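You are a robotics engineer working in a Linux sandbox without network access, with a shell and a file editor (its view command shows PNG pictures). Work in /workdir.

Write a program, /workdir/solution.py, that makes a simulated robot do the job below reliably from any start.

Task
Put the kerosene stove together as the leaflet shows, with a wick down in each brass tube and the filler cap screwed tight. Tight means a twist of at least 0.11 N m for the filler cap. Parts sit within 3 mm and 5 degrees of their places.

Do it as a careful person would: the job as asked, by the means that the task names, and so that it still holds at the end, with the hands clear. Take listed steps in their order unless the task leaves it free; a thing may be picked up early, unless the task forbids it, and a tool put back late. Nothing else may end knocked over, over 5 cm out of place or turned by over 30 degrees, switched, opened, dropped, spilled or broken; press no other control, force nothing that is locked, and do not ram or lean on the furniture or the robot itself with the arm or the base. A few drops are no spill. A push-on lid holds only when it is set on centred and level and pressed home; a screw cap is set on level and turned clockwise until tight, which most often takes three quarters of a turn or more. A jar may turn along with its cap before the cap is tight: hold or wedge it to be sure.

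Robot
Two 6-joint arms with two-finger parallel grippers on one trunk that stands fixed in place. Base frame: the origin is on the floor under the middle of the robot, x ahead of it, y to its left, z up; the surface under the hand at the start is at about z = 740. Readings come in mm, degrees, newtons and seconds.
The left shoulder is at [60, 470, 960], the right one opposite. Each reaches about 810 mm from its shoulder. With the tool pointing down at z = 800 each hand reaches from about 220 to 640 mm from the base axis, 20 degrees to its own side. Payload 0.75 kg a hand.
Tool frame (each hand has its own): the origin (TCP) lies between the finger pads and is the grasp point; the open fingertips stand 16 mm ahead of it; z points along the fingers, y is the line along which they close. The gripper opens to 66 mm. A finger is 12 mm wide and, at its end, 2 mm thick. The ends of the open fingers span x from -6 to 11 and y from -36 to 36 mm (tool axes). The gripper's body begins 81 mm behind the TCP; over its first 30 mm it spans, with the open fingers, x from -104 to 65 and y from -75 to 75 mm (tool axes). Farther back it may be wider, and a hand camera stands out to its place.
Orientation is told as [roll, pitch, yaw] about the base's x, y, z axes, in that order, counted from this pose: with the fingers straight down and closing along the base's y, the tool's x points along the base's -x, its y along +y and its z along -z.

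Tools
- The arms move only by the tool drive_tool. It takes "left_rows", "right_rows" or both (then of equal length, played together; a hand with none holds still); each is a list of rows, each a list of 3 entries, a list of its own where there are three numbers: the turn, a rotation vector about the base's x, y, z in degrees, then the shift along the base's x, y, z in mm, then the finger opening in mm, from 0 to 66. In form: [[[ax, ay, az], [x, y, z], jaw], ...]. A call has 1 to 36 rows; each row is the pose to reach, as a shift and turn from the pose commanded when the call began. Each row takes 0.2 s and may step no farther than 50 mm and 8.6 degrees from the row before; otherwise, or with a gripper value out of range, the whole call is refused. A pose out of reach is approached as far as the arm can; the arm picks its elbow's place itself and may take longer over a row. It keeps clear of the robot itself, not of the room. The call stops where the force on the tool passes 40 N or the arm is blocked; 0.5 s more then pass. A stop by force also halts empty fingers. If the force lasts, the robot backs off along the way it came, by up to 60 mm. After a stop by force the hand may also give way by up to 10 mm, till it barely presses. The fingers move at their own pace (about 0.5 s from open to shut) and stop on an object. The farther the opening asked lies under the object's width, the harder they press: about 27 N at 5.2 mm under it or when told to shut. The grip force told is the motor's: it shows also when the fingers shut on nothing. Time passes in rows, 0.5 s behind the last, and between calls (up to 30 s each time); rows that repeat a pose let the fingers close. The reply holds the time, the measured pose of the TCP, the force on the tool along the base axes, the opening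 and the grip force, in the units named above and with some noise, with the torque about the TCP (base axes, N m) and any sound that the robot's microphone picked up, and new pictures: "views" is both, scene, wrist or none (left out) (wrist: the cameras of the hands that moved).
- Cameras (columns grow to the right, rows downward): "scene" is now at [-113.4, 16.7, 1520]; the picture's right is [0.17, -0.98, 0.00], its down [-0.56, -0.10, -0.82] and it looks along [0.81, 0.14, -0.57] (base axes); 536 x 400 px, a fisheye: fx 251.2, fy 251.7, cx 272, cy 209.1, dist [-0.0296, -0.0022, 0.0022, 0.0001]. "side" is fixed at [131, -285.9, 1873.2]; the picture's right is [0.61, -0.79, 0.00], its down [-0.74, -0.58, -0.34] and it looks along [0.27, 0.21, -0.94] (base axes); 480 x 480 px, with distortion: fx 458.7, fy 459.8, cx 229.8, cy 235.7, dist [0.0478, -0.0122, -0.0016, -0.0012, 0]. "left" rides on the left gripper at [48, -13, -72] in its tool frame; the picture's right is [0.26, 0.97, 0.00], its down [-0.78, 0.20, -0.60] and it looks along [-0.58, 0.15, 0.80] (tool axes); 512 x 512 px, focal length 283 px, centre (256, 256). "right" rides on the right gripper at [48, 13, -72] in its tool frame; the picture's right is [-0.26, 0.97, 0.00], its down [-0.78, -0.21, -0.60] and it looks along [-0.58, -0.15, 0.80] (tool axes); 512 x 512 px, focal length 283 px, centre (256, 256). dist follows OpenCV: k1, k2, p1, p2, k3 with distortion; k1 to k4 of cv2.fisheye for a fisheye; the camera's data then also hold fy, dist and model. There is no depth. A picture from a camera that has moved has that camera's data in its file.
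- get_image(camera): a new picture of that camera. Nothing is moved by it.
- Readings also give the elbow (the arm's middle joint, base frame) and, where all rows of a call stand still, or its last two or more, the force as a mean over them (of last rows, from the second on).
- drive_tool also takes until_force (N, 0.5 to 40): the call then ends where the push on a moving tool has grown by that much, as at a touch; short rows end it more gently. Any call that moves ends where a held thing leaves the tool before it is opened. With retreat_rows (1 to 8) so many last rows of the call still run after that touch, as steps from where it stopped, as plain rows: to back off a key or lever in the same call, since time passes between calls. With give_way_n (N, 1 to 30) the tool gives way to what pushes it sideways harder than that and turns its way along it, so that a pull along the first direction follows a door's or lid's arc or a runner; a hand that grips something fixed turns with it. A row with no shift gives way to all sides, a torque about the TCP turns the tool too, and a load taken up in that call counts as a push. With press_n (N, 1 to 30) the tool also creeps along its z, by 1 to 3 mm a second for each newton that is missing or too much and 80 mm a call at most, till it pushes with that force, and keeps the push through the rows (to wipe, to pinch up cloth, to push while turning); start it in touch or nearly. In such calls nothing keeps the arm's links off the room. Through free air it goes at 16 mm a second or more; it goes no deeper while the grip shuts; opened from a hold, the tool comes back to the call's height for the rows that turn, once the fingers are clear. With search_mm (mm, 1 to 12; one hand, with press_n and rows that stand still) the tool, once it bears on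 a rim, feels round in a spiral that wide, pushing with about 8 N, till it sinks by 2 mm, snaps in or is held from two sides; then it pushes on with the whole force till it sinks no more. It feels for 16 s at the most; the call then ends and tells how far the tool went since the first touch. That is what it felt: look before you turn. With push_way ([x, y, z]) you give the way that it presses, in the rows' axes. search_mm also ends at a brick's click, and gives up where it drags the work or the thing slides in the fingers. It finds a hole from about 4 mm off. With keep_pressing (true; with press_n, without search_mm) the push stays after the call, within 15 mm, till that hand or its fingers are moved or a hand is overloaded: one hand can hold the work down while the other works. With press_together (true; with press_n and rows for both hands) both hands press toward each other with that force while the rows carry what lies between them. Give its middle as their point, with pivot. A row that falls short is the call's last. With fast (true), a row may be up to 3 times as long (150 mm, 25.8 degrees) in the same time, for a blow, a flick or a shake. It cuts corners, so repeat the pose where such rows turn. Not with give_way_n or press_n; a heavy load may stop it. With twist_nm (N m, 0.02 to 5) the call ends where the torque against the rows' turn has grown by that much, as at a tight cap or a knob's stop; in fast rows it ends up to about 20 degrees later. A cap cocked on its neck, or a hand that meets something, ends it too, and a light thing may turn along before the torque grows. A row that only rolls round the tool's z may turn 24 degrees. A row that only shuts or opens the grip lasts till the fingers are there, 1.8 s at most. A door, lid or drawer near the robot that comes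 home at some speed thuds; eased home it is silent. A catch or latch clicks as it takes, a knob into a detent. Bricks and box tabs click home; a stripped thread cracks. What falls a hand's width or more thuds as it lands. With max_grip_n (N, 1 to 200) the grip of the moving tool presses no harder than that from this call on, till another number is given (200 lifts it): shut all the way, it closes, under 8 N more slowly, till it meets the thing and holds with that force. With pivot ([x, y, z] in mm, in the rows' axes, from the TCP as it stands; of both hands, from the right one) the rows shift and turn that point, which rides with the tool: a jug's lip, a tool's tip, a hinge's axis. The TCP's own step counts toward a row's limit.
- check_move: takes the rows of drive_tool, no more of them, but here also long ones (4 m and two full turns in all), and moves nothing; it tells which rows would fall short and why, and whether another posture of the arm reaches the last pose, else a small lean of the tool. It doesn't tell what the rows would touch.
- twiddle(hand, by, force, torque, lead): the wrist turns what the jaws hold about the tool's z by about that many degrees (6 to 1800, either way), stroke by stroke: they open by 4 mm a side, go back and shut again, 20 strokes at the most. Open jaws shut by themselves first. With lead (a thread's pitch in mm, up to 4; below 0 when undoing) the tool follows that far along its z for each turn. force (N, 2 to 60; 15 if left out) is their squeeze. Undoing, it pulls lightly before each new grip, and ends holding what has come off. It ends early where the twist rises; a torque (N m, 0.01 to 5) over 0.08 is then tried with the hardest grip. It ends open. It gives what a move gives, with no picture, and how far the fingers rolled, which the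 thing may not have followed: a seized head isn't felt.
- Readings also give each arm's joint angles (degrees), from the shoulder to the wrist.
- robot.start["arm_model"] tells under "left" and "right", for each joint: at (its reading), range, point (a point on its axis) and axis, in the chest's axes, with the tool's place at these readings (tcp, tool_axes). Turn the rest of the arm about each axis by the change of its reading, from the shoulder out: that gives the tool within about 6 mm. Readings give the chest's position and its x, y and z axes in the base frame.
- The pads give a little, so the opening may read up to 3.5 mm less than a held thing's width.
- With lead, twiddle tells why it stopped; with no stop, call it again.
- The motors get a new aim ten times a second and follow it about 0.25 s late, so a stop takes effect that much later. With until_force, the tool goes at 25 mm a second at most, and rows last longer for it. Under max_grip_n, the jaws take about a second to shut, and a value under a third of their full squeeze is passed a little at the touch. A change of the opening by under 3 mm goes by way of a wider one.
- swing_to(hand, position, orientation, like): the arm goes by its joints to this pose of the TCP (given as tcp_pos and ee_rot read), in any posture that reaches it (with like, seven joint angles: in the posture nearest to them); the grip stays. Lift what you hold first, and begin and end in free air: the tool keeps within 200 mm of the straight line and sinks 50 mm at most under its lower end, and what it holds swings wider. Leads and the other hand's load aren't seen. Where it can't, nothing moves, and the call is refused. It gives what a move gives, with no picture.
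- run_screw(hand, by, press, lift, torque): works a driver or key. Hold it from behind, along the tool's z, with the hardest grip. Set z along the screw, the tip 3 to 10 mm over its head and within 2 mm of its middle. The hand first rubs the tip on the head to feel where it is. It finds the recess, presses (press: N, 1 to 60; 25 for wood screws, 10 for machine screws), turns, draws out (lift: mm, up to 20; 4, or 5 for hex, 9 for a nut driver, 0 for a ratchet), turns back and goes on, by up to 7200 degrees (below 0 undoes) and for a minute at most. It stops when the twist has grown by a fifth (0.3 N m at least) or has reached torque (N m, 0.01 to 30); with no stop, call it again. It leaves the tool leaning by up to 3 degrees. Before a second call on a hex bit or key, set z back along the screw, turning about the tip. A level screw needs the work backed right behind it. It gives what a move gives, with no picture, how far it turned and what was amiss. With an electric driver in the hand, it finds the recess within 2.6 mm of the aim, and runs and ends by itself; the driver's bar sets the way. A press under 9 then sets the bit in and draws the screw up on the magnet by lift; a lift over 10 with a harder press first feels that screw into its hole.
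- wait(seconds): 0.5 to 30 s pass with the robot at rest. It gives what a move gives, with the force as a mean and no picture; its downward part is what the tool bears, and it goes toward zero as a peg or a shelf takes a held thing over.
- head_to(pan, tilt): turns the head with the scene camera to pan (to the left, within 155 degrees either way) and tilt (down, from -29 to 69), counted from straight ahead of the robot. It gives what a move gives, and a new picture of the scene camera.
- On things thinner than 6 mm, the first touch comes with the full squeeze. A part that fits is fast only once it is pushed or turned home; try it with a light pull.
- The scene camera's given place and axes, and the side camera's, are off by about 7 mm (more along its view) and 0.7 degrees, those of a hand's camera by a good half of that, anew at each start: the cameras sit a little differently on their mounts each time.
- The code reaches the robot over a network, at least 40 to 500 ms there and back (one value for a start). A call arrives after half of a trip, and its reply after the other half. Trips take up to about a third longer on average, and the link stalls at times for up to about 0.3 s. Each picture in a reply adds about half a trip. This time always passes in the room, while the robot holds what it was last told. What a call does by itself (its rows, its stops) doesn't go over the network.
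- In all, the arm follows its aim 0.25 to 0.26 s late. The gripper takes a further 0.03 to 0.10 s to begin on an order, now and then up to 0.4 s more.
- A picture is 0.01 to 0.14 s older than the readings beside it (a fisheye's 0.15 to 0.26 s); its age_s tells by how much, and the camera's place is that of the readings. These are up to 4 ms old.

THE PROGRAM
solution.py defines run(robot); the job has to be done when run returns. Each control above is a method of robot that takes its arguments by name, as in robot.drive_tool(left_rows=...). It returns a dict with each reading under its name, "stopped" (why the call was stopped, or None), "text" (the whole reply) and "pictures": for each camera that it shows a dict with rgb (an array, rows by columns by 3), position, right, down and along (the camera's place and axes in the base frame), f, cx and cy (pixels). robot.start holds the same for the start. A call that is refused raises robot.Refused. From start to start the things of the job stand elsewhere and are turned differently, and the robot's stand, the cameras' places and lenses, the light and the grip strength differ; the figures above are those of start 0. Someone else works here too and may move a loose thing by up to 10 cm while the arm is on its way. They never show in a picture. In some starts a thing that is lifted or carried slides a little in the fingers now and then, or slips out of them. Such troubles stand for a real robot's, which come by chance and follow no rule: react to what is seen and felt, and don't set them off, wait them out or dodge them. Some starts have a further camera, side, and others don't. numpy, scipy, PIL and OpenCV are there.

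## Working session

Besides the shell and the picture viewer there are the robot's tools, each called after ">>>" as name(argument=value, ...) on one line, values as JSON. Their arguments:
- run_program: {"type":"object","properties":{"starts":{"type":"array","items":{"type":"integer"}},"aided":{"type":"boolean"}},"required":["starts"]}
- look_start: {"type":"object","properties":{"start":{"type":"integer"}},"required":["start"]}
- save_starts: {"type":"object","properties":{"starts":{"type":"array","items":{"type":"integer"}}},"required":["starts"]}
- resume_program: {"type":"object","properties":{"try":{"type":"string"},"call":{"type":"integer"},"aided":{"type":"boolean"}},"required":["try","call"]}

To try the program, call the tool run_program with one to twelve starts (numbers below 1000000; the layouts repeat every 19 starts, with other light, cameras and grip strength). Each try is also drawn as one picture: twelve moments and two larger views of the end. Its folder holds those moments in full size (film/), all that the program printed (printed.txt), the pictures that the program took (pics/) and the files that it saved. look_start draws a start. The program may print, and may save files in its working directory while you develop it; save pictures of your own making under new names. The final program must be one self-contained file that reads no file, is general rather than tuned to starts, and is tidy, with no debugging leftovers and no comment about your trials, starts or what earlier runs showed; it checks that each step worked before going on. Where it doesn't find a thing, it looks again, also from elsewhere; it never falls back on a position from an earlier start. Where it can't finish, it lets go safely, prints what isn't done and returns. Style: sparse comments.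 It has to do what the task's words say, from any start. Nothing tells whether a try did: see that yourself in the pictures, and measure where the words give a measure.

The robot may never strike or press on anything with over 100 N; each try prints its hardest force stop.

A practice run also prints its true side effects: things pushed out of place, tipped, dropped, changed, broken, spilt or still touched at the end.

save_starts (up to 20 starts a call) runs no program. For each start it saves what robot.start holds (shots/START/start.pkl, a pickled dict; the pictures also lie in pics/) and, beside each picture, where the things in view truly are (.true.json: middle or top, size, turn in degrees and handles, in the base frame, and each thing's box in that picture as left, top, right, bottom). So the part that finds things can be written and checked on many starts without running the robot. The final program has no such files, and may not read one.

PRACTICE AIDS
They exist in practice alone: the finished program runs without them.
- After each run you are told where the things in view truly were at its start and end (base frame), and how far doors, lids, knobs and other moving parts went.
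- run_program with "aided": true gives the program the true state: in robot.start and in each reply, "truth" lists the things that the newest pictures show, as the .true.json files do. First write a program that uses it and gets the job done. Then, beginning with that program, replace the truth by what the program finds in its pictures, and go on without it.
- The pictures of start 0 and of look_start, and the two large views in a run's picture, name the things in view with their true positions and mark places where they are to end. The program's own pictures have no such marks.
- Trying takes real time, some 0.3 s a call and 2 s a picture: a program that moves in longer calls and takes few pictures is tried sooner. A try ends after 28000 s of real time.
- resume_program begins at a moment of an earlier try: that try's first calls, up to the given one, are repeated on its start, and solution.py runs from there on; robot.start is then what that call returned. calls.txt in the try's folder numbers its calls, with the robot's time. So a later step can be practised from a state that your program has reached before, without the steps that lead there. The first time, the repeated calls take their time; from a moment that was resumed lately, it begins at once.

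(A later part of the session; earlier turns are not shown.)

```bash
cd /workdir; ls; wc -l src/*; cat src/a_geom.py src/b_edges.py src/c_shapes.py
```

```text
__pycache__
dev
pics
runs
shots
solution.py
src
start0
tmp
  135 src/a_geom.py
  266 src/b_edges.py
   76 src/c_shapes.py
   70 src/d_hand.py
   52 src/e_filter.py
  151 src/f_arm.py
  137 src/g_world.py
  113 src/h_motion.py
  127 src/i_search.py
  165 src/j_plan.py
  188 src/k_steps.py
  117 src/l_job.py
 1597 total
"""Assembles the kerosene stove: filler cap, six wicks, two sleeves, heat shield, pan support.

Units are mm and degrees. Edge models of the parts are fitted to the pictures, and one Kalman
filter turns the fits into the places of the parts and the errors of arms and cameras.
"""
import collections
import contextlib
import copy
import functools
import itertools
import math

import cv2
import numpy as np
from scipy.optimize import linear_sum_assignment
from scipy.spatial.transform import Rotation

inv, norm = np.linalg.inv, np.linalg.norm


# ---------------------------------------------------------------- poses

def turn(axis, angle):
    c, s = math.cos(math.radians(angle)), math.sin(math.radians(angle))
    i, j = (axis + 1) % 3, (axis + 2) % 3
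    rot = np.eye(3)
    rot[i, i], rot[i, j], rot[j, i], rot[j, j] = c, -s, s, c
    return rot


def pose(rot=None, place=(0, 0, 0)):
    result = np.eye(4)
    if rot is not None:
        result[:3, :3] = rot
    result[:3, 3] = place
    return result


def shift(x=0.0, y=0.0, z=0.0):
    return pose(None, (x, y, z))


def spin(angle):
    return pose(turn(2, angle))


def to_pose(vector):
    return pose(cv2.Rodrigues(np.radians(np.array(vector[:3], float)))[0], vector[3:])


def to_vector(frame):
    return np.r_[Rotation.from_matrix(frame[:3, :3]).as_rotvec(degrees=True), frame[:3, 3]]


def apply(frame, points):
    return np.asarray(points) @ frame[:3, :3].T + frame[:3, 3]


def unit(vectors):
    return vectors / (norm(vectors, axis=-1, keepdims=True) + 1e-12)


def polar(radius, angle, z=0.0):
    return np.array([radius * math.cos(math.radians(angle)), radius * math.sin(math.radians(angle)), z])


def bearing(vector):
    return math.degrees(math.atan2(vector[1], vector[0]))


def wrap(angle, period=360.0):
    return (angle + period / 2) % period - period / 2


def lean(frame):
    return math.degrees(math.acos(np.clip(frame[2, 2], -1, 1)))


DOWN = np.diag([-1.0, 1.0, -1.0])


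def pointing(place, yaw, tilt):
    """Tool pose with the fingers down, leaning by tilt toward the direction yaw."""
    return pose(turn(2, yaw) @ turn(1, -tilt) @ DOWN, place)


# ---------------------------------------------------------------- arm kinematics

AXES = (2, 1, 1, 0, 1, 0)
UPPER_ARM, FOREARM, HAND = np.array([59.55, 0, 300]), 300.0, 199.7
LINKS = np.array([(0, 0, 0), (0, 0, 0), UPPER_ARM, (FOREARM, 0, 0), (0, 0, 0), (0, 0, 0)])
FLANGE = np.array([[0, 0, 1], [0, 1, 0], [-1, 0, 0.0]])
LOW, HIGH = np.array([-150, -60, 14, -110, 12, -168]), np.array([150, 66, 160, 110, 121, 168])
REACH = 594.0


def chain(shoulder, q):
    """Tool pose, joint places and joint axes."""
    rot, place, places, axes = np.eye(3), shoulder, [], []
    for axis, link, angle in zip(AXES, LINKS, q - np.array([0, 0, 90, 0, 0, 0])):
        place = place + rot @ link
        rot = rot @ turn(axis, angle)
        places.append(place)
        axes.append(rot[:, axis])
    return pose(rot @ FLANGE, place + HAND * rot[:, 0]), np.array(places), np.array(axes)


def solve(shoulder, tool):
    """Joint angles for a tool pose, elbow up; the wrist is drawn in where it is too far."""
    wrist = tool[:3, 3] - HAND * tool[:3, 2] - shoulder
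    upper = norm(UPPER_ARM)
    span = np.clip(norm(wrist), 50, upper + FOREARM - 0.5)
    rise = math.degrees(math.atan2(wrist[2], math.hypot(wrist[0], wrist[1])))
    at_shoulder = math.degrees(math.acos((span ** 2 + upper ** 2 - FOREARM ** 2) / (2 * span * upper)))
    at_wrist = math.degrees(math.acos((span ** 2 + FOREARM ** 2 - upper ** 2) / (2 * span * FOREARM)))
    q0 = bearing(wrist)
    q1 = bearing(UPPER_ARM[::2]) - rise - at_shoulder
    q2 = at_wrist - rise - q1 + 90
    rest = (turn(2, q0) @ turn(1, q1 + q2 - 90)).T @ tool[:3, :3] @ FLANGE.T
    return np.array([q0, q1, q2, bearing((-rest[2, 0], rest[1, 0])),
                     math.degrees(math.acos(np.clip(rest[0, 0], -1, 1))), bearing((rest[0, 2], rest[0, 1]))])


def gravity_load(q):
    """Torque of the arm's own weight on each joint, in N m."""
    tool, places, axes = chain(np.zeros(3), q)
    masses = ((places[2] / 2, 0.8, 2), ((places[2] + places[3]) / 2, 0.8, 3),
              (apply(tool, (-10, 0, -125)), 0.9, 6))
    load = np.zeros(6)
    for centre, mass, joints in masses:
        arm = centre - places[:joints]
        load[:joints] += 0.00981 * mass * (arm[:, 0] * axes[:joints, 1] - arm[:, 1] * axes[:joints, 0])
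    return load


# ---------------------------------------------------------------- edge models

# How the inside of an edge differs from its outside, as weights on log red, green and blue.
ANY, COOL, DARK, PALE, BRASS = range(5)
CONTRAST = np.array([(0, 0, 0), (-1, 0, 1), (-0.6, -0.2, 0.2), (-0.1, 0.3, 0.7), (-0.7, 1.7, -1)], np.float32)
UNSIGNED = np.array([(0.3, 0.4, 0.2), (0.6, 0, -0.6), (-0.3, 0.6, -0.3)], np.float32)


def edges(points, tangents, kind, radius=0.0, facing=(0, 0, 0)):
    """Rows of place, tangent, facing, radius and kind. Seen from outside, the inside is on the left."""
    rows = np.zeros((len(points), 11))
    rows[:, :3], rows[:, 3:6], rows[:, 6:9], rows[:, 9], rows[:, 10] = points, tangents, facing, radius, kind
    return rows


def ring(centre, r, z, count, kind=ANY, side=0, bead=0.0, hole=False):
    """A level circle; side 1 keeps the near part and -1 the far part."""
    out = np.array([polar(1, a) for a in (np.arange(count) + 0.5) * 360 / count])
    tangents = np.cross((0, 0, -1 if hole else 1), out)
    return edges(out * r + (centre[0], centre[1], z), tangents, kind, bead, side * out)


def wall(centre, r, low, high, count, kind=ANY):
    """Both outlines of an upright cylinder."""
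    points = np.linspace((centre[0], centre[1], low), (centre[0], centre[1], high), count)
    return np.vstack([edges(points, (0, 0, way), kind, r) for way in (1, -1)])


def line(start, end, count, kind=ANY, facing=(0, 0, 0)):
    start, end = np.array(start, float), np.array(end, float)
    steps = (np.arange(count)[:, None] + 0.5) / count
    return edges(start + steps * (end - start), unit(end - start), kind, 0, facing)


def solid(centre, r, low, high, bore=0.0):
    return centre[0], centre[1], r, low, high, bore


def hidden(points, eye, solids):
    """Which points lie behind one of the upright cylinders."""
    if not len(solids):
        return np.zeros(len(points), bool)
    x, y, r, low, high, bore = np.array(solids, float).T
    ray = eye - points
    dx, dy = points[:, :1] - x, points[:, 1:2] - y
    a = ray[:, :1] ** 2 + ray[:, 1:2] ** 2 + 1e-9
    b = dx * ray[:, :1] + dy * ray[:, 1:2]
    ends = (np.array([low + 0.4, high - 0.4])[:, None] - points[:, 2:]) / (ray[:, 2:] + 1e-9)
    first, last = np.maximum(ends.min(0), 0.005), np.minimum(ends.max(0), 1)
    nearest = np.clip(-b / a, first, last)
    closest, *farthest = (dx * dx + dy * dy + t * (2 * b + t * a) for t in (nearest, first, last))
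    inner = np.minimum(bore + 0.4, r - 0.4)
    return ((first < last) & (closest < (r - 0.4) ** 2) & (np.maximum(*farthest) > inner ** 2)).any(1)


def move_solids(frame, solids):
    result = []
    for x, y, r, low, high, bore in solids:
        foot, top = apply(frame, [(x, y, low), (x, y, high)])
        result.append(solid((foot + top) / 2, r, min(foot[2], top[2]), max(foot[2], top[2]), bore))
    return result


class Shape:
    """Edges, the solids that hide edges, and the body that the hands keep clear of."""

    def __init__(self, rows, solids=(), body=None):
        self.rows, self.solids, self.body = np.vstack(rows), list(solids), list(body or solids)
        self.height = self.rows[:, 2].max()

    def carrying(self, frame, other):
        rows = other.rows.copy()
        rows[:, :9] = (rows[:, :9].reshape(-1, 3) @ frame[:3, :3].T).reshape(-1, 9)
        rows[:, :3] += frame[:3, 3]
        rows[np.isin(rows[:, 10], (COOL, DARK)), 10] = ANY
        gloom = [solid(MIDDLE, bore - 2, low, 0.6 * high) for _, _, _, low, high, bore in other.solids if bore > 20 < high]
        return Shape([self.rows, rows], self.solids + move_solids(frame, other.solids + gloom))

    def outline(self, eye):
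        """The rows with round parts moved out to their outline, and which of them face the eye."""
        rows = self.rows.copy()
        points, tangents, radius = rows[:, :3], rows[:, 3:6], rows[:, 9:10]
        sight = eye - points
        across = sight - tangents * (sight * tangents).sum(1, keepdims=True)
        sine = radius / (norm(across, axis=1, keepdims=True) + 1e-9)
        across = unit(across)
        points += radius * (sine * across + np.sqrt(np.maximum(1 - sine ** 2, 0)) * np.cross(tangents, across))
        shown = ((sight * rows[:, 6:9]).sum(1) >= 0) & (sine[:, 0] < 0.9)
        return rows, shown & ~hidden(points, eye, self.solids)


# ---------------------------------------------------------------- pictures

class Picture:
    def __init__(self, data):
        left, _, right = np.linalg.svd(np.array([data["right"], data["down"], data["along"]], float).T)
        self.camera = pose(left @ right, data["position"])
        self.focal = np.array([data["f"], data.get("fy", data["f"])], np.float32)
        self.centre = np.array([data["cx"], data["cy"]], np.float32) - 0.5
        self.fisheye = np.array(data["dist"], np.float32) if "fish" in str(data.get("model")) else None
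        self.log = np.log(np.asarray(data["rgb"], np.float32)[..., :3] + 10)
        self.free = np.pad(np.ones(np.subtract(self.log.shape[:2], 8), np.uint8), 4)
        self.slopes = {}

    def project(self, points):
        flat, depth = points[..., :2], points[..., 2:]
        if self.fisheye is None:
            return np.where(depth > 5, flat / np.maximum(depth, 5), 99) * self.focal + self.centre
        off_axis = np.hypot(flat[..., :1], flat[..., 1:]) + 1e-6
        angle = np.arctan2(off_axis, depth)
        bend = 1 + sum(k * angle ** (2 * i + 2) for i, k in enumerate(self.fisheye))
        return flat / off_axis * angle * bend * self.focal + self.centre

    def trace(self, frame, rows):
        """Pixels of edge points, and the unit normals toward their inside."""
        pixels = self.project(apply(frame, rows[:, :3]))
        along = unit(self.project(apply(frame, rows[:, :3] + 0.1 * rows[:, 3:6])) - pixels)
        return pixels, np.c_[along[:, 1], -along[:, 0]]

    @staticmethod
    def sample(image, pixels):
        pixels = np.clip(pixels, -9, 9999).astype(np.float32)
        return cv2.remap(image, pixels, None, cv2.INTER_LINEAR)

    def open_at(self, pixels):
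        return self.sample(self.free, pixels[None])[0] > 0

    def strength(self, pixels, normals, kinds, blur, signed):
        """How well the picture shows each edge, for several sets of pixels at once."""
        if blur not in self.slopes:
            smooth = cv2.GaussianBlur(self.log, (0, 0), blur)
            self.slopes[blur] = [cv2.Sobel(smooth, -1, x, 1 - x, scale=math.hypot(blur, 1) / 8) for x in (1, 0)]
        dx, dy = (self.sample(slope, pixels) for slope in self.slopes[blur])
        nx, ny = normals.T.astype(np.float32)[..., None]
        across, along = dx * nx + dy * ny, dx * ny - dy * nx
        plain, stray = (np.sqrt(cv2.transform(cv2.transform(g, UNSIGNED) ** 2, np.ones((1, 3))))
                        .reshape(pixels.shape[:2]) for g in (across, along))
        if signed:
            coloured = np.einsum("mnc,nc->mn", across, CONTRAST[kinds])
            plain = np.where(kinds == ANY, plain, np.maximum(coloured, 0.15 * plain))
        return plain - 0.5 * stray


def saturate(strength):
    strength = np.maximum(strength, 0) ** 2
    return strength / (strength + 0.05 ** 2)


class Fit:
    """One guess at the pose of a shape in a camera's frame, drawn onto the picture's edges."""

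    def __init__(self, picture, shape, frame, spread, signed, screens=()):
        self.picture, self.shape, self.signed, self.screens = picture, shape, signed, screens
        self.prior, self.frame, self.spread = frame, frame, spread
        self.score, self.count, self.support = 0.0, 0, 0.0
        self.information, self.pull = np.zeros((6, 6)), np.zeros(6)

    def visible(self):
        rows, shown = self.shape.outline(inv(self.frame)[:3, 3])
        points = apply(self.frame, rows[:, :3])
        shown &= self.picture.open_at(self.picture.project(points))
        for back, solids in self.screens:
            shown &= ~hidden(apply(back, points), back[:3, 3], solids)
        return rows[shown]

    def flow(self, rows):
        """Pixel motion of each point for each of the six small moves of the shape."""
        here = self.picture.project(apply(self.frame, rows[:, :3]))
        return np.stack([self.picture.project(apply(self.frame @ to_pose(move), rows[:, :3])) - here
                         for move in 0.01 * np.eye(6)], -1) / 0.01

    def freedom(self, rows):
        """The moves of one sigma that shift the edges independently, and by how many pixels they do."""
        values, vectors = np.linalg.eigh(self.spread)
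        root = vectors * np.sqrt(np.maximum(values, 0))
        motion = np.einsum("nij,ni->nj", self.flow(rows), self.picture.trace(self.frame, rows)[1]) @ root
        _, sizes, ways = np.linalg.svd(motion / math.sqrt(len(rows) / 2), full_matrices=False)
        return ways @ root.T, sizes

    def scan(self, step, reach=2.7, keep=4, budget=6000, points=160):
        """Scores a grid of poses within the spread; returns (score, pose) of the best peaks."""
        rows = self.visible()
        if len(rows) < 8:
            return []
        rows = rows[np.linspace(0, len(rows) - 1, min(len(rows), points)).astype(int)]
        normals = self.picture.trace(self.frame, rows)[1]
        ways, sizes = self.freedom(rows)
        while np.prod(2 * np.round(reach * sizes / step) + 1) > budget:
            step *= 1.1
        ticks = [np.arange(-n, n + 1) * step / (s + 1e-9) for s, n in zip(sizes, np.round(reach * sizes / step))]
        grid = np.stack(np.meshgrid(*ticks), -1).reshape(-1, 6)
        moves = grid @ ways
        rots = (self.frame[:3, :3] @ Rotation.from_rotvec(moves[:, :3], degrees=True).as_matrix()).astype(np.float32)
        places = apply(self.frame, moves[:, 3:]).astype(np.float32)
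        points = rows[:, :3].astype(np.float32) @ rots.transpose(0, 2, 1) + places[:, None]
        pixels = self.picture.project(points)
        found = self.picture.strength(pixels, normals, rows[:, 10].astype(int), max(1, round(step / 2)), self.signed)
        free = self.picture.sample(self.picture.free, pixels)
        scores = (saturate(found) * free).sum(1) / np.maximum(free.sum(1), 0.7 * len(rows))
        peaks = []
        while len(peaks) < keep and scores.max() > 0:
            best = scores.argmax()
            peaks.append((scores[best], self.frame @ to_pose(moves[best])))
            scores[norm((grid - grid[best]) * sizes, axis=1) < 2.5 * step] = 0
        return peaks

    def refine(self, ranges=(5, 3, 3, 2, 2)):
        """Draws the edges in, allowing for a common offset, as contrast makes things look fatter or thinner."""
        stiffness = np.pad(inv(self.spread + 1e-6 * np.eye(6)), (0, 1)) + np.diag([0] * 6 + [2.0])
        for span in ranges:
            rows = self.visible()
            if len(rows) < 8:
                self.score, self.count, self.support = 0.0, 0, 0.0
                return self
            pixels, normals = self.picture.trace(self.frame, rows)
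            offsets = np.arange(-span, span + 0.1, 0.5)
            found = self.picture.strength(pixels + offsets[:, None, None] * normals, normals,
                                          rows[:, 10].astype(int), 0.7 if span < 5 else 1, self.signed)
            peak = (found[1:-1] >= found[:-2]) & (found[1:-1] > found[2:])
            worth = peak * saturate(found[1:-1]) * np.exp(-(offsets[1:-1, None] / span) ** 2)
            best, each = worth.argmax(0) + 1, np.arange(len(rows))
            before, top, after = (found[best + i, each] for i in (-1, 0, 1))
            miss = offsets[best] + 0.25 * np.clip((before - after) / (before - 2 * top + after - 1e-9), -1, 1)
            trust = saturate(top) * peak.any(0)
            slope = np.c_[np.einsum("nij,ni->nj", self.flow(rows), normals), np.ones(len(rows))]
            away, move = np.r_[to_vector(inv(self.prior) @ self.frame), 0], np.zeros(7)
            for _ in range(3):
                weight = trust / (1 + ((miss - slope @ move) / (0.35 * span)) ** 2) ** 2
                information, pull = slope.T @ (slope * weight[:, None]), slope.T @ (weight * miss)
                move = np.linalg.solve(information + stiffness, pull - stiffness @ away)
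            share = information[:6, 6] / (information + stiffness)[6, 6]
            self.information = information[:6, :6] - np.outer(share, information[6, :6])
            self.pull = pull[:6] - share * pull[6] - self.information @ move[:6]
            self.frame = self.frame @ to_pose(move[:6])
            self.support = float((trust * np.exp(-((miss - slope @ move) / 1.2) ** 2)).sum())
            self.count, self.score = len(rows), self.support / len(rows)
        return self

    def turned(self, angle):
        other = copy.copy(self)
        other.prior = other.frame = self.frame @ spin(angle)
        other.spread = play(0.3, 0.3, 3, 1, 1, 1)
        return other

    def merit(self):
        """Edges that are found speak for a fit, and those that are missing against it."""
        return self.support - 0.35 * self.count

    def surprise(self):
        away = to_vector(inv(self.prior) @ self.frame)
        return float(away @ np.linalg.solve(self.spread + 1e-6 * np.eye(6), away))


def best_fit(guess, reach=2.7):
    rows = guess.visible()
    blur = guess.freedom(rows)[1][2] if len(rows) >= 8 else 0
    wide = [span for span in (20, 16, 12, 8) if span < 8 * blur]
    fits = []
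    for i, (_, peak) in enumerate(guess.scan(2.5, reach, 4 + len(wide))):
        for ranges in [wide] + [[]] * (len(wide) > 0 and i < 3):
            fits.append(copy.copy(guess))
            fits[-1].frame = peak
            fits[-1].refine(ranges + [5, 3])
    return max(fits, key=lambda fit: fit.score - 0.004 * fit.surprise(), default=guess).refine((3, 2, 2))


# ---------------------------------------------------------------- the stove's parts

MIDDLE = (0, 0)
NECK = polar(91.2, 0)
POST_ANGLES = (60, 180, 300)
POSTS = [polar(91.2, a) for a in POST_ANGLES]
TUBES = [polar(33.7, 30 + 60 * i) for i in range(6)]
HOLES = [np.array([x, y, 0.0]) for x in (-36, 0, 36) for y in (-20, 20)]


def tank_shape():
    rows = [ring(MIDDLE, 113, 50.4, 60, COOL, -1), ring(MIDDLE, 113, 50.4, 40, ANY, 1), ring(MIDDLE, 106.9, 56.3, 50),
            ring(MIDDLE, 112.2, 0, 70, COOL, 1), ring(MIDDLE, 66.4, 93.1, 50, ANY, -1),
            ring(MIDDLE, 66.4, 90, 50, ANY, 1), ring(MIDDLE, 56.3, 101.9, 40), ring(MIDDLE, 59.7, 99.9, 30, ANY, 1),
            ring(MIDDLE, 41.5, 101.9, 30), ring(MIDDLE, 44.8, 99.9, 24, ANY, 1), ring(MIDDLE, 19.9, 103, 24),
            ring(NECK, 7.7, 72.2, 14, BRASS, hole=True), ring(NECK, 10.9, 71.1, 20, BRASS, -1),
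            wall(NECK, 10.9, 59, 69, 4, BRASS), ring(NECK, 10.9, 56.3, 16, BRASS, 1)]
    deck = [solid(MIDDLE, 106.9, 0, 56.3), solid(NECK, 10.9, 56, 71.1)]
    solids = [solid(MIDDLE, 110, 0, 50.4), solid(MIDDLE, 66.4, 90, 93.1), solid(MIDDLE, 56.3, 93, 101.9, 56.3),
              solid(MIDDLE, 41.5, 93, 101.9, 41.5), solid(MIDDLE, 19.9, 93, 103)]
    for tube in TUBES:
        rows += [ring(tube, 7.45, 103.8, 10), ring(tube, 5.2, 102.8, 8)]
        solids.append(solid(tube, 7.45, 56, 103.8, 5.2))
    for post in POSTS:
        rows += [wall(post, 7.24, 62, 186, 14, DARK), wall(post, 3.8, 193, 199, 3, DARK), ring(post, 7.24, 190, 8)]
        solids += [solid(post, 7.24, 56, 190), solid(post, 3.8, 190, 201)]
    return Shape(rows, deck + solids, solids)


def cap_shape():
    return Shape([ring(MIDDLE, 13.1, 14.5, 44, BRASS, -1, 1.5), wall(MIDDLE, 14.6, 2, 13, 5, BRASS),
                  ring(MIDDLE, 14.6, 0.2, 44, BRASS, 1)], [solid(MIDDLE, 14.4, 0, 15)])


def wick_shape():
    return Shape([wall(MIDDLE, 4.8, 3, 53, 14, PALE), ring(MIDDLE, 2.85, 54, 10, PALE, -1, 2),
                  ring(MIDDLE, 2.85, 2, 10, PALE, 1, 2)], [solid(MIDDLE, 4.7, 1.5, 54.5)])


def block_shape():
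    rows, corners = [ring(hole, 6, 26, 10, DARK) for hole in HOLES], [(54, -37), (54, 37), (-54, 37), (-54, -37)]
    for start, end in zip(corners, corners[1:] + corners[:1]):
        out = (end[1] - start[1], start[0] - end[0], 0)
        rows += [line((*start, 26), (*end, 26), 9), line((*start, 0), (*end, 0), 5, ANY, out)]
    return Shape(rows, [solid(hole, 16, 0, 26.3) for hole in HOLES], [solid((x, 0), 46, 0, 26) for x in (-27, 27)])


def narrow_shape():
    return Shape([ring(MIDDLE, 27.8, 72.9, 48, COOL, -1), ring(MIDDLE, 27.8, 71.2, 40, ANY, 1),
                  wall(MIDDLE, 24.4, 4, 68, 14, COOL), ring(MIDDLE, 24.4, 0, 40, COOL, 1)],
                 [solid(MIDDLE, 24.4, 0, 71.2), solid(MIDDLE, 27.8, 71.2, 72.9)])


def wide_shape():
    return Shape([ring(MIDDLE, 48.15, 76, 72, ANY, -1), ring(MIDDLE, 46.2, 76, 72, ANY, 1),
                  wall(MIDDLE, 47.6, 6, 70, 16, COOL), ring(MIDDLE, 48.3, 0.7, 72, COOL, 1),
                  ring(MIDDLE, 46.2, 0.7, 48, COOL, -1, hole=True)], [solid(MIDDLE, 46.5, 0, 75, 46.5)])


def shield_shape():
    return Shape([ring(MIDDLE, 62.7, 92, 72, ANY, -1), ring(MIDDLE, 61, 92, 72, ANY, 1),
                  ring(MIDDLE, 61, 88.2, 48, COOL, -1), ring(MIDDLE, 62.7, 88.2, 48, COOL, 1, hole=True),
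                  wall(MIDDLE, 62, 6, 86, 16, COOL), ring(MIDDLE, 62.3, 4.4, 72, COOL, 1),
                  ring(MIDDLE, 61, 4.4, 48, COOL, -1, hole=True)], [solid(MIDDLE, 61.2, 0, 91, 61.2)])


def support_shape():
    rows = [ring(MIDDLE, 78.6, 4.7, 60, DARK, -1), ring(MIDDLE, 78.6, 0, 60, DARK, 1),
            ring(MIDDLE, 67.5, 4.7, 60, DARK, 1, hole=True), ring(MIDDLE, 67.5, 0, 60, DARK, -1, hole=True)]
    eyes = [solid(post, 11.3, 0, 8) for post in POSTS]
    for post in POSTS:
        rows += [ring(post, 11.3, 8.1, 18, DARK, -1), ring(post, 11.3, 0, 18, DARK, 1), ring(post, 4.55, 8.1, 8)]
    for angle in range(30, 360, 60):
        a, b, c, d = apply(spin(angle), [(42, -1.7, 22), (76.8, -1.7, 22), (76.8, 1.7, 22), (42, 1.7, 22)])
        rows += [line(a, b, 5, DARK, polar(1, angle + 90)), line(c, d, 5, DARK, polar(1, angle - 90))]
    return Shape(rows, eyes + [solid(MIDDLE, 78.6, 0, 4.7, 67.5)], eyes + [solid(MIDDLE, 79, 0, 22)])
```

```bash
cd /workdir; cat src/d_hand.py src/e_filter.py src/f_arm.py
```

```text
# ---------------------------------------------------------------- the hand

PAD = np.array([3.5, 0, 7.0])


def camera_mount(side):
    right = unit(np.array([-0.2556 * side, 0.9668, 0]))
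    along = np.array([-0.5773, -0.1526 * side, 0.8021])
    along = unit(along - right * (along @ right))
    return pose(np.c_[right, np.cross(along, right), along], (48.4, 12.7 * side, -72.45))


def finger_shape(opening):
    rows = []
    for way in (1, -1):
        for start, end, count in (((16.4, 16.1, -19), (9.95, 3.3, 12), 18), ((8.5, 0, 13.7), (1.3, -0.2, 13.4), 8),
                                  ((-0.2, -0.1, 12), (-17, 4.55, -35), 18)):
            ends = [(x, way * (opening / 2 + y), z) for x, y, z in (start, end)]
            rows.append(line(*ends[::way], count, DARK))
    return Shape(rows)


# Cross sections of a finger: z, lowest and highest x, thickness.
FINGER = np.array([(15, 0, 10, 2.5), (-28, -15, 18.5, 20), (-50, -23, 25, 42), (-80, -23, 25, 42)])
# Rail, wrist, housing and camera: their spans in x, y and z.
HAND_BOXES = [((-28, 28), (-76, 76), (-110, -78)), ((-38, 38), (-38, 38), (-250, -110)),
              ((-112, -30), (-30, 30), (-145, -100)), ((28, 72), (-30, 30), (-115, -65))]


def finger_corners(section, opening, way):
    z, low, high, thick = section
    return [(x, way * (opening / 2 + y), z) for x in (low, high) for y in (0, thick)]


def cover_hand(picture, tool_in_camera, opening, boxes=()):
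    pieces = [finger_corners(FINGER[k], opening, way) + finger_corners(FINGER[k + 1], opening, way)
              for way in (1, -1) for k in range(3)]
    for corners in pieces + [list(itertools.product(*box)) for box in boxes]:
        points = apply(tool_in_camera, corners)
        points[:, 2] = np.maximum(points[:, 2], 6)
        hull = cv2.convexHull(np.round(picture.project(points)).astype(np.int32))
        cv2.fillConvexPoly(picture.free, hull, 0)
        cv2.polylines(picture.free, [hull], True, 0, 7)


def hand_balls(side, opening):
    """Balls (x, y, z, r) that cover fingers, rail, housing, wrist and camera."""
    balls = []
    for way, z in itertools.product((1, -1), (15, 8, 0, -10, -20, -30, -42, -55, -68)):
        section = [np.interp(-z, -FINGER[:, 0], column) for column in FINGER.T]
        section[3] = min(section[3], 28)
        balls += [(*corner, 0.5) for corner in finger_corners(section, opening, way)]
        balls.append(((section[1] + section[2]) / 2, way * (opening / 2 + section[3]), z, 0.5))
    balls += [(x, y, z, 8) for x in (-20, 0, 20) for y in np.linspace(-68, 68, 11) for z in (-86, -102)]
    balls += [(x, y, z, 10) for x in range(-102, -20, 18) for y in (-17, 17) for z in (-110, -135)]
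    balls += [(0, 0, z, 38) for z in (-125, -155, -185, -210)]
    balls += [(56, 15 * side, -82, 15), (40, 10 * side, -100, 16)]
    return np.array(balls, float)


def gap(balls, solids):
    """Least distance between balls and upright cylinders."""
    x, y, r, low, high, bore = np.asarray(solids, float).T
    out = np.hypot(balls[:, :1] - x, balls[:, 1:2] - y)
    out = np.maximum(out - r, np.where(bore > 0, bore - out, -r))
    up = np.maximum(low - balls[:, 2:3], balls[:, 2:3] - high)
    distance = np.hypot(np.maximum(out, 0), np.maximum(up, 0)) + np.minimum(np.maximum(out, up), 0)
    return float((distance - balls[:, 3:]).min())


# ---------------------------------------------------------------- what is known

TABLE = 740.0


def play(*sigmas):
    return np.diag(np.square(sigmas, dtype=float))


class Filter:
    """Kalman filter whose users each claim a slice of the state."""

    def __init__(self):
        self.x, self.cov = np.zeros(0), np.zeros((0, 0))

    def claim(self, sigmas):
        part = slice(len(self.x), len(self.x) + len(sigmas))
        self.x, self.cov = np.pad(self.x, (0, len(sigmas))), np.pad(self.cov, (0, len(sigmas)))
        self.fade(part, 0, sigmas)
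        return part

    def fade(self, part, kept, sigmas):
        self.x[part] *= kept
        self.cov[part] *= kept
        self.cov[:, part] *= kept
        self.cov[part, part] += play(*sigmas) * (1 - kept ** 2)

    def linearize(self, predict, parts, x):
        frame = predict(x)
        back, slope = inv(frame), np.zeros((6, len(x)))
        for i in itertools.chain(*(range(part.start, part.stop) for part in parts)):
            nudged = x.copy()
            nudged[i] += 1e-3
            step = back @ predict(nudged)
            slope[:, i] = np.r_[np.degrees([step[2, 1], step[0, 2], step[1, 0]]), step[:3, 3]] / 1e-3
        return frame, slope

    def expect(self, predict, parts):
        frame, slope = self.linearize(predict, parts, self.x)
        return frame, slope @ self.cov @ slope.T

    def update(self, predict, parts, fit):
        soften = inv(np.eye(6) + fit.information @ np.diag([0.1, 0.1, 0.1, 0.15, 0.15, 0.15]) ** 2)
        information, pull, x = soften @ fit.information, soften @ fit.pull, self.x
        for _ in range(3):
            frame, slope = self.linearize(predict, parts, x)
            gain = self.cov @ slope.T @ inv(np.eye(6) + information @ slope @ self.cov @ slope.T)
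            x = self.x + gain @ (pull - information @ (to_vector(inv(fit.frame) @ frame) + slope @ (self.x - x)))
        cov = self.cov - gain @ information @ slope @ self.cov
        self.x, self.cov = x, (cov + cov.T) / 2


# ---------------------------------------------------------------- an arm

class Arm:
    """Moves in true poses: it allows for the calibration error, the sag and the joints' friction."""
    WANDER = (0.25, 0.25, 0.25, 0.8, 0.8, 0.8)

    def __init__(self, robot, name, belief):
        self.robot, self.name, self.belief = robot, name, belief
        self.side = 1 if name == "right" else -1
        signs = np.array([self.side, 1, 1, self.side, 1, self.side])
        angles = np.delete(robot.start[name + "_joint angles"], 2) * signs
        self.shoulder = np.round((robot.start[name + "_tcp_pos"] - chain(np.zeros(3), angles)[0][:3, 3]) / 5) * 5
        self.errors = belief.claim([2] * 6 + [0, 0.15, 0.2, 1, 1, 0] + [0.3, 0.3, 0.3, 2, 2, 2])
        self.mount = belief.claim([0.35, 0.35, 0.35, 2.5, 2.5, 4.2])
        self.wander = belief.claim(self.WANDER)
        self.parts = [self.errors, self.mount, self.wander]
        self.q, self.jaw, self.held, self.force = angles, 66.0, None, np.zeros(3)
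        self.band = np.r_[np.zeros(6), 0.3, 0.85, 0.5, 0.15, 0.2, 0.2]
        self.band_cov = np.diag([0.5] * 6 + [0.1, 0.15, 0.1, 0.05, 0.05, 0.05]) ** 2
        self.read(robot.start)
        self.aim = self.command(self.q, 0)

    def read(self, reply):
        rot = Rotation.from_euler("xyz", reply[self.name + "_ee_rot"], degrees=True).as_matrix() @ DOWN
        self.read_pose(pose(rot, reply[self.name + "_tcp_pos"]))
        self.opening, self.grip = reply[self.name + "_opening"], reply[self.name + "_grip_force"]
        self.force, self.torque = np.array(reply[self.name + "_force"]), np.array(reply[self.name + "_torque"])

    def read_pose(self, tool):
        q = solve(self.shoulder, tool)
        self.belief.fade(self.wander, math.exp(-norm((q - self.q) * (1, 1, 1, 0.5, 0.5, 0.5)) / 50), self.WANDER)
        self.q = q

    def tool(self, q=None, x=None):
        q, x = self.q if q is None else q, self.belief.x if x is None else x
        offsets, bending, base = x[self.errors].reshape(3, 6)
        reach = chain(np.zeros(3), q + offsets + bending * (gravity_load(q) - (0, 6.5, 3.8, 0, 0, 0)))[0]
        return shift(*self.shoulder) @ to_pose(base) @ reach @ to_pose(x[self.wander])

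    def camera(self, x=None):
        """The camera in the tool's frame."""
        return camera_mount(self.side) @ to_pose((self.belief.x if x is None else x)[self.mount])

    def joints(self, tool, rounds=3):
        """The readings at which the hand truly stands at this pose."""
        q = solve(self.shoulder, tool)
        for _ in range(rounds):
            q = solve(self.shoulder, chain(self.shoulder, q)[0] @ inv(self.tool(q)) @ tool)
        return q

    def command(self, q, way):
        sag = gravity_load(q) * (0, 0.13, 0.16, 0.3, 0.3, 0)
        return chain(self.shoulder, q - sag + self.band[:6] + way * self.band[6:])[0]

    def send(self, aims, **options):
        reply = None
        for first in range(0, len(aims), 36):
            batch = aims[first:first + 36]
            rows = [[Rotation.from_matrix(aim[:3, :3] @ self.aim[:3, :3].T).as_rotvec(degrees=True).tolist(),
                     (aim[:3, 3] - self.aim[:3, 3]).tolist(), float(self.jaw)] for aim in batch]
            reply = self.robot.drive_tool(**{self.name + "_rows": rows}, **options)
            self.read(reply)
            self.aim = batch[-1]
            if reply["stopped"]:
                self.aim = self.command(self.q, 0)
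                self.band_cov[:6, :6] += np.eye(6)
                return reply["stopped"]
        return None

    def follow(self, path, pace=30.0, touching=False, **options):
        """Runs through joint poses, pushing each joint past its friction and relaxing it at the end."""
        steps, last = [], self.q
        for q in path:
            move = to_vector(inv(chain(self.shoulder, last)[0]) @ chain(self.shoulder, q)[0])
            size = max(norm(move[3:]), 6 * norm(move[:3]), 6 * np.abs(q - last).max())
            steps += list(np.linspace(last, q, int(size / pace) + 2)[1:])
            last = q
        before = steps[-2] if len(steps) > 1 else self.q
        steps[-1:] = [before + 0.6 * (last - before), before + 0.9 * (last - before), last]
        aims, way, previous, start = [], np.zeros(6), self.q, self.q
        for q in steps:
            moving = np.abs(q - previous) > 0.025
            way, previous = np.where(moving, np.sign(q - previous), way), np.where(moving, q, previous)
            aims.append(self.command(q, way))
        aims += [aims[-1], self.command(last, 0.75 * way)]
        stopped = self.send(self.limit(aims), **options)
        if not stopped and not touching:
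            self.learn(way, last - self.q, norm(last - start))
        return stopped

    def limit(self, aims):
        """Splits steps that are too long for one row."""
        result, last = [], self.aim
        for aim in aims:
            move = to_vector(inv(last) @ aim)
            pieces = int(max(norm(move[:3]) / 8, norm(move[3:]) / 46)) + 1
            result += [last @ to_pose(move * i / pieces) for i in range(1, pieces)] + [aim]
            last = aim
        return result

    def learn(self, way, short, travel):
        """Updates the middle and the width of each joint's dead band from what a move fell short by."""
        self.band_cov += np.diag([0.015 ** 2 + (0.004 * travel) ** 2] * 6 + [0.002 ** 2 + (0.0002 * travel) ** 2] * 6)
        tool, places, axes = chain(self.shoulder, self.q)
        to_joints = inv(np.c_[axes, np.radians(np.cross(axes, tool[:3, 3] - places))].T)
        noise = to_joints @ np.diag([0.25] * 3 + [0.6] * 3) ** 2 @ to_joints.T
        moved = way != 0
        sense = np.c_[np.eye(6), np.diag(way)][moved]
        gain = self.band_cov @ sense.T @ inv(sense @ self.band_cov @ sense.T + noise[moved][:, moved])
        self.band += gain @ np.clip(short[moved], -2, 2)
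        self.band_cov -= gain @ sense @ self.band_cov
        self.band[6:] = np.clip(self.band[6:], 0.05, 1.4)

    def straight(self, goal, start=None):
        start = self.tool() if start is None else start
        rotation = Rotation.from_matrix(goal[:3, :3] @ start[:3, :3].T).as_rotvec()
        move = goal[:3, 3] - start[:3, 3]
        pieces = int(max(norm(move) / 20, np.degrees(norm(rotation)) / 6)) + 1
        return [self.joints(pose(Rotation.from_rotvec(rotation * t).as_matrix() @ start[:3, :3],
                                 start[:3, 3] + move * t)) for t in np.arange(1, pieces + 1) / pieces]

    def settle(self, goal, within=0.6, tries=5):
        """Corrects until the readings put the hand at the goal; height and turn matter less."""
        for _ in range(tries):
            tool = self.tool()
            miss, turned = goal[:3, 3] - tool[:3, 3], norm(to_vector(inv(goal) @ tool)[:3])
            if norm(miss[:2]) < within and abs(miss[2]) < 2.5 * within and turned < 0.5 + within:
                return True
            self.follow(self.straight(goal), 10)
        return False

    def set_jaw(self, opening, **options):
        self.jaw = opening
        self.send([self.aim] * 3, **options)

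    def columns(self, q):
        """Upright cylinders that cover forearm, hand and load, and all the air above them."""
        tool, places = self.tool(q), chain(self.shoulder, q)[1]
        hand = apply(tool, [(0, 0, -15), (0, 42, -90), (0, -42, -90), (35, 0, -90), (-75, 0, -120), (0, 0, -140)])
        solids = [solid(place, 42, place[2] - 42, 0) for place in (*hand, *np.linspace(places[2], places[4], 6))]
        if self.held:
            solids += move_solids(tool @ self.held.local(), self.held.shape.body)
        return [solid((x, y), r, low, 2000) for x, y, r, low, _, _ in solids]

    def strain(self, tool):
        """Zero for an easy pose, over one for a pose out of reach."""
        q = self.joints(tool, 1)
        span = norm(chain(np.zeros(3), q)[1][-1])
        return max(0, 1 + (span - REACH) / 40, 1 - min((q - LOW).min(), (HIGH - q).min()) / 15)
```

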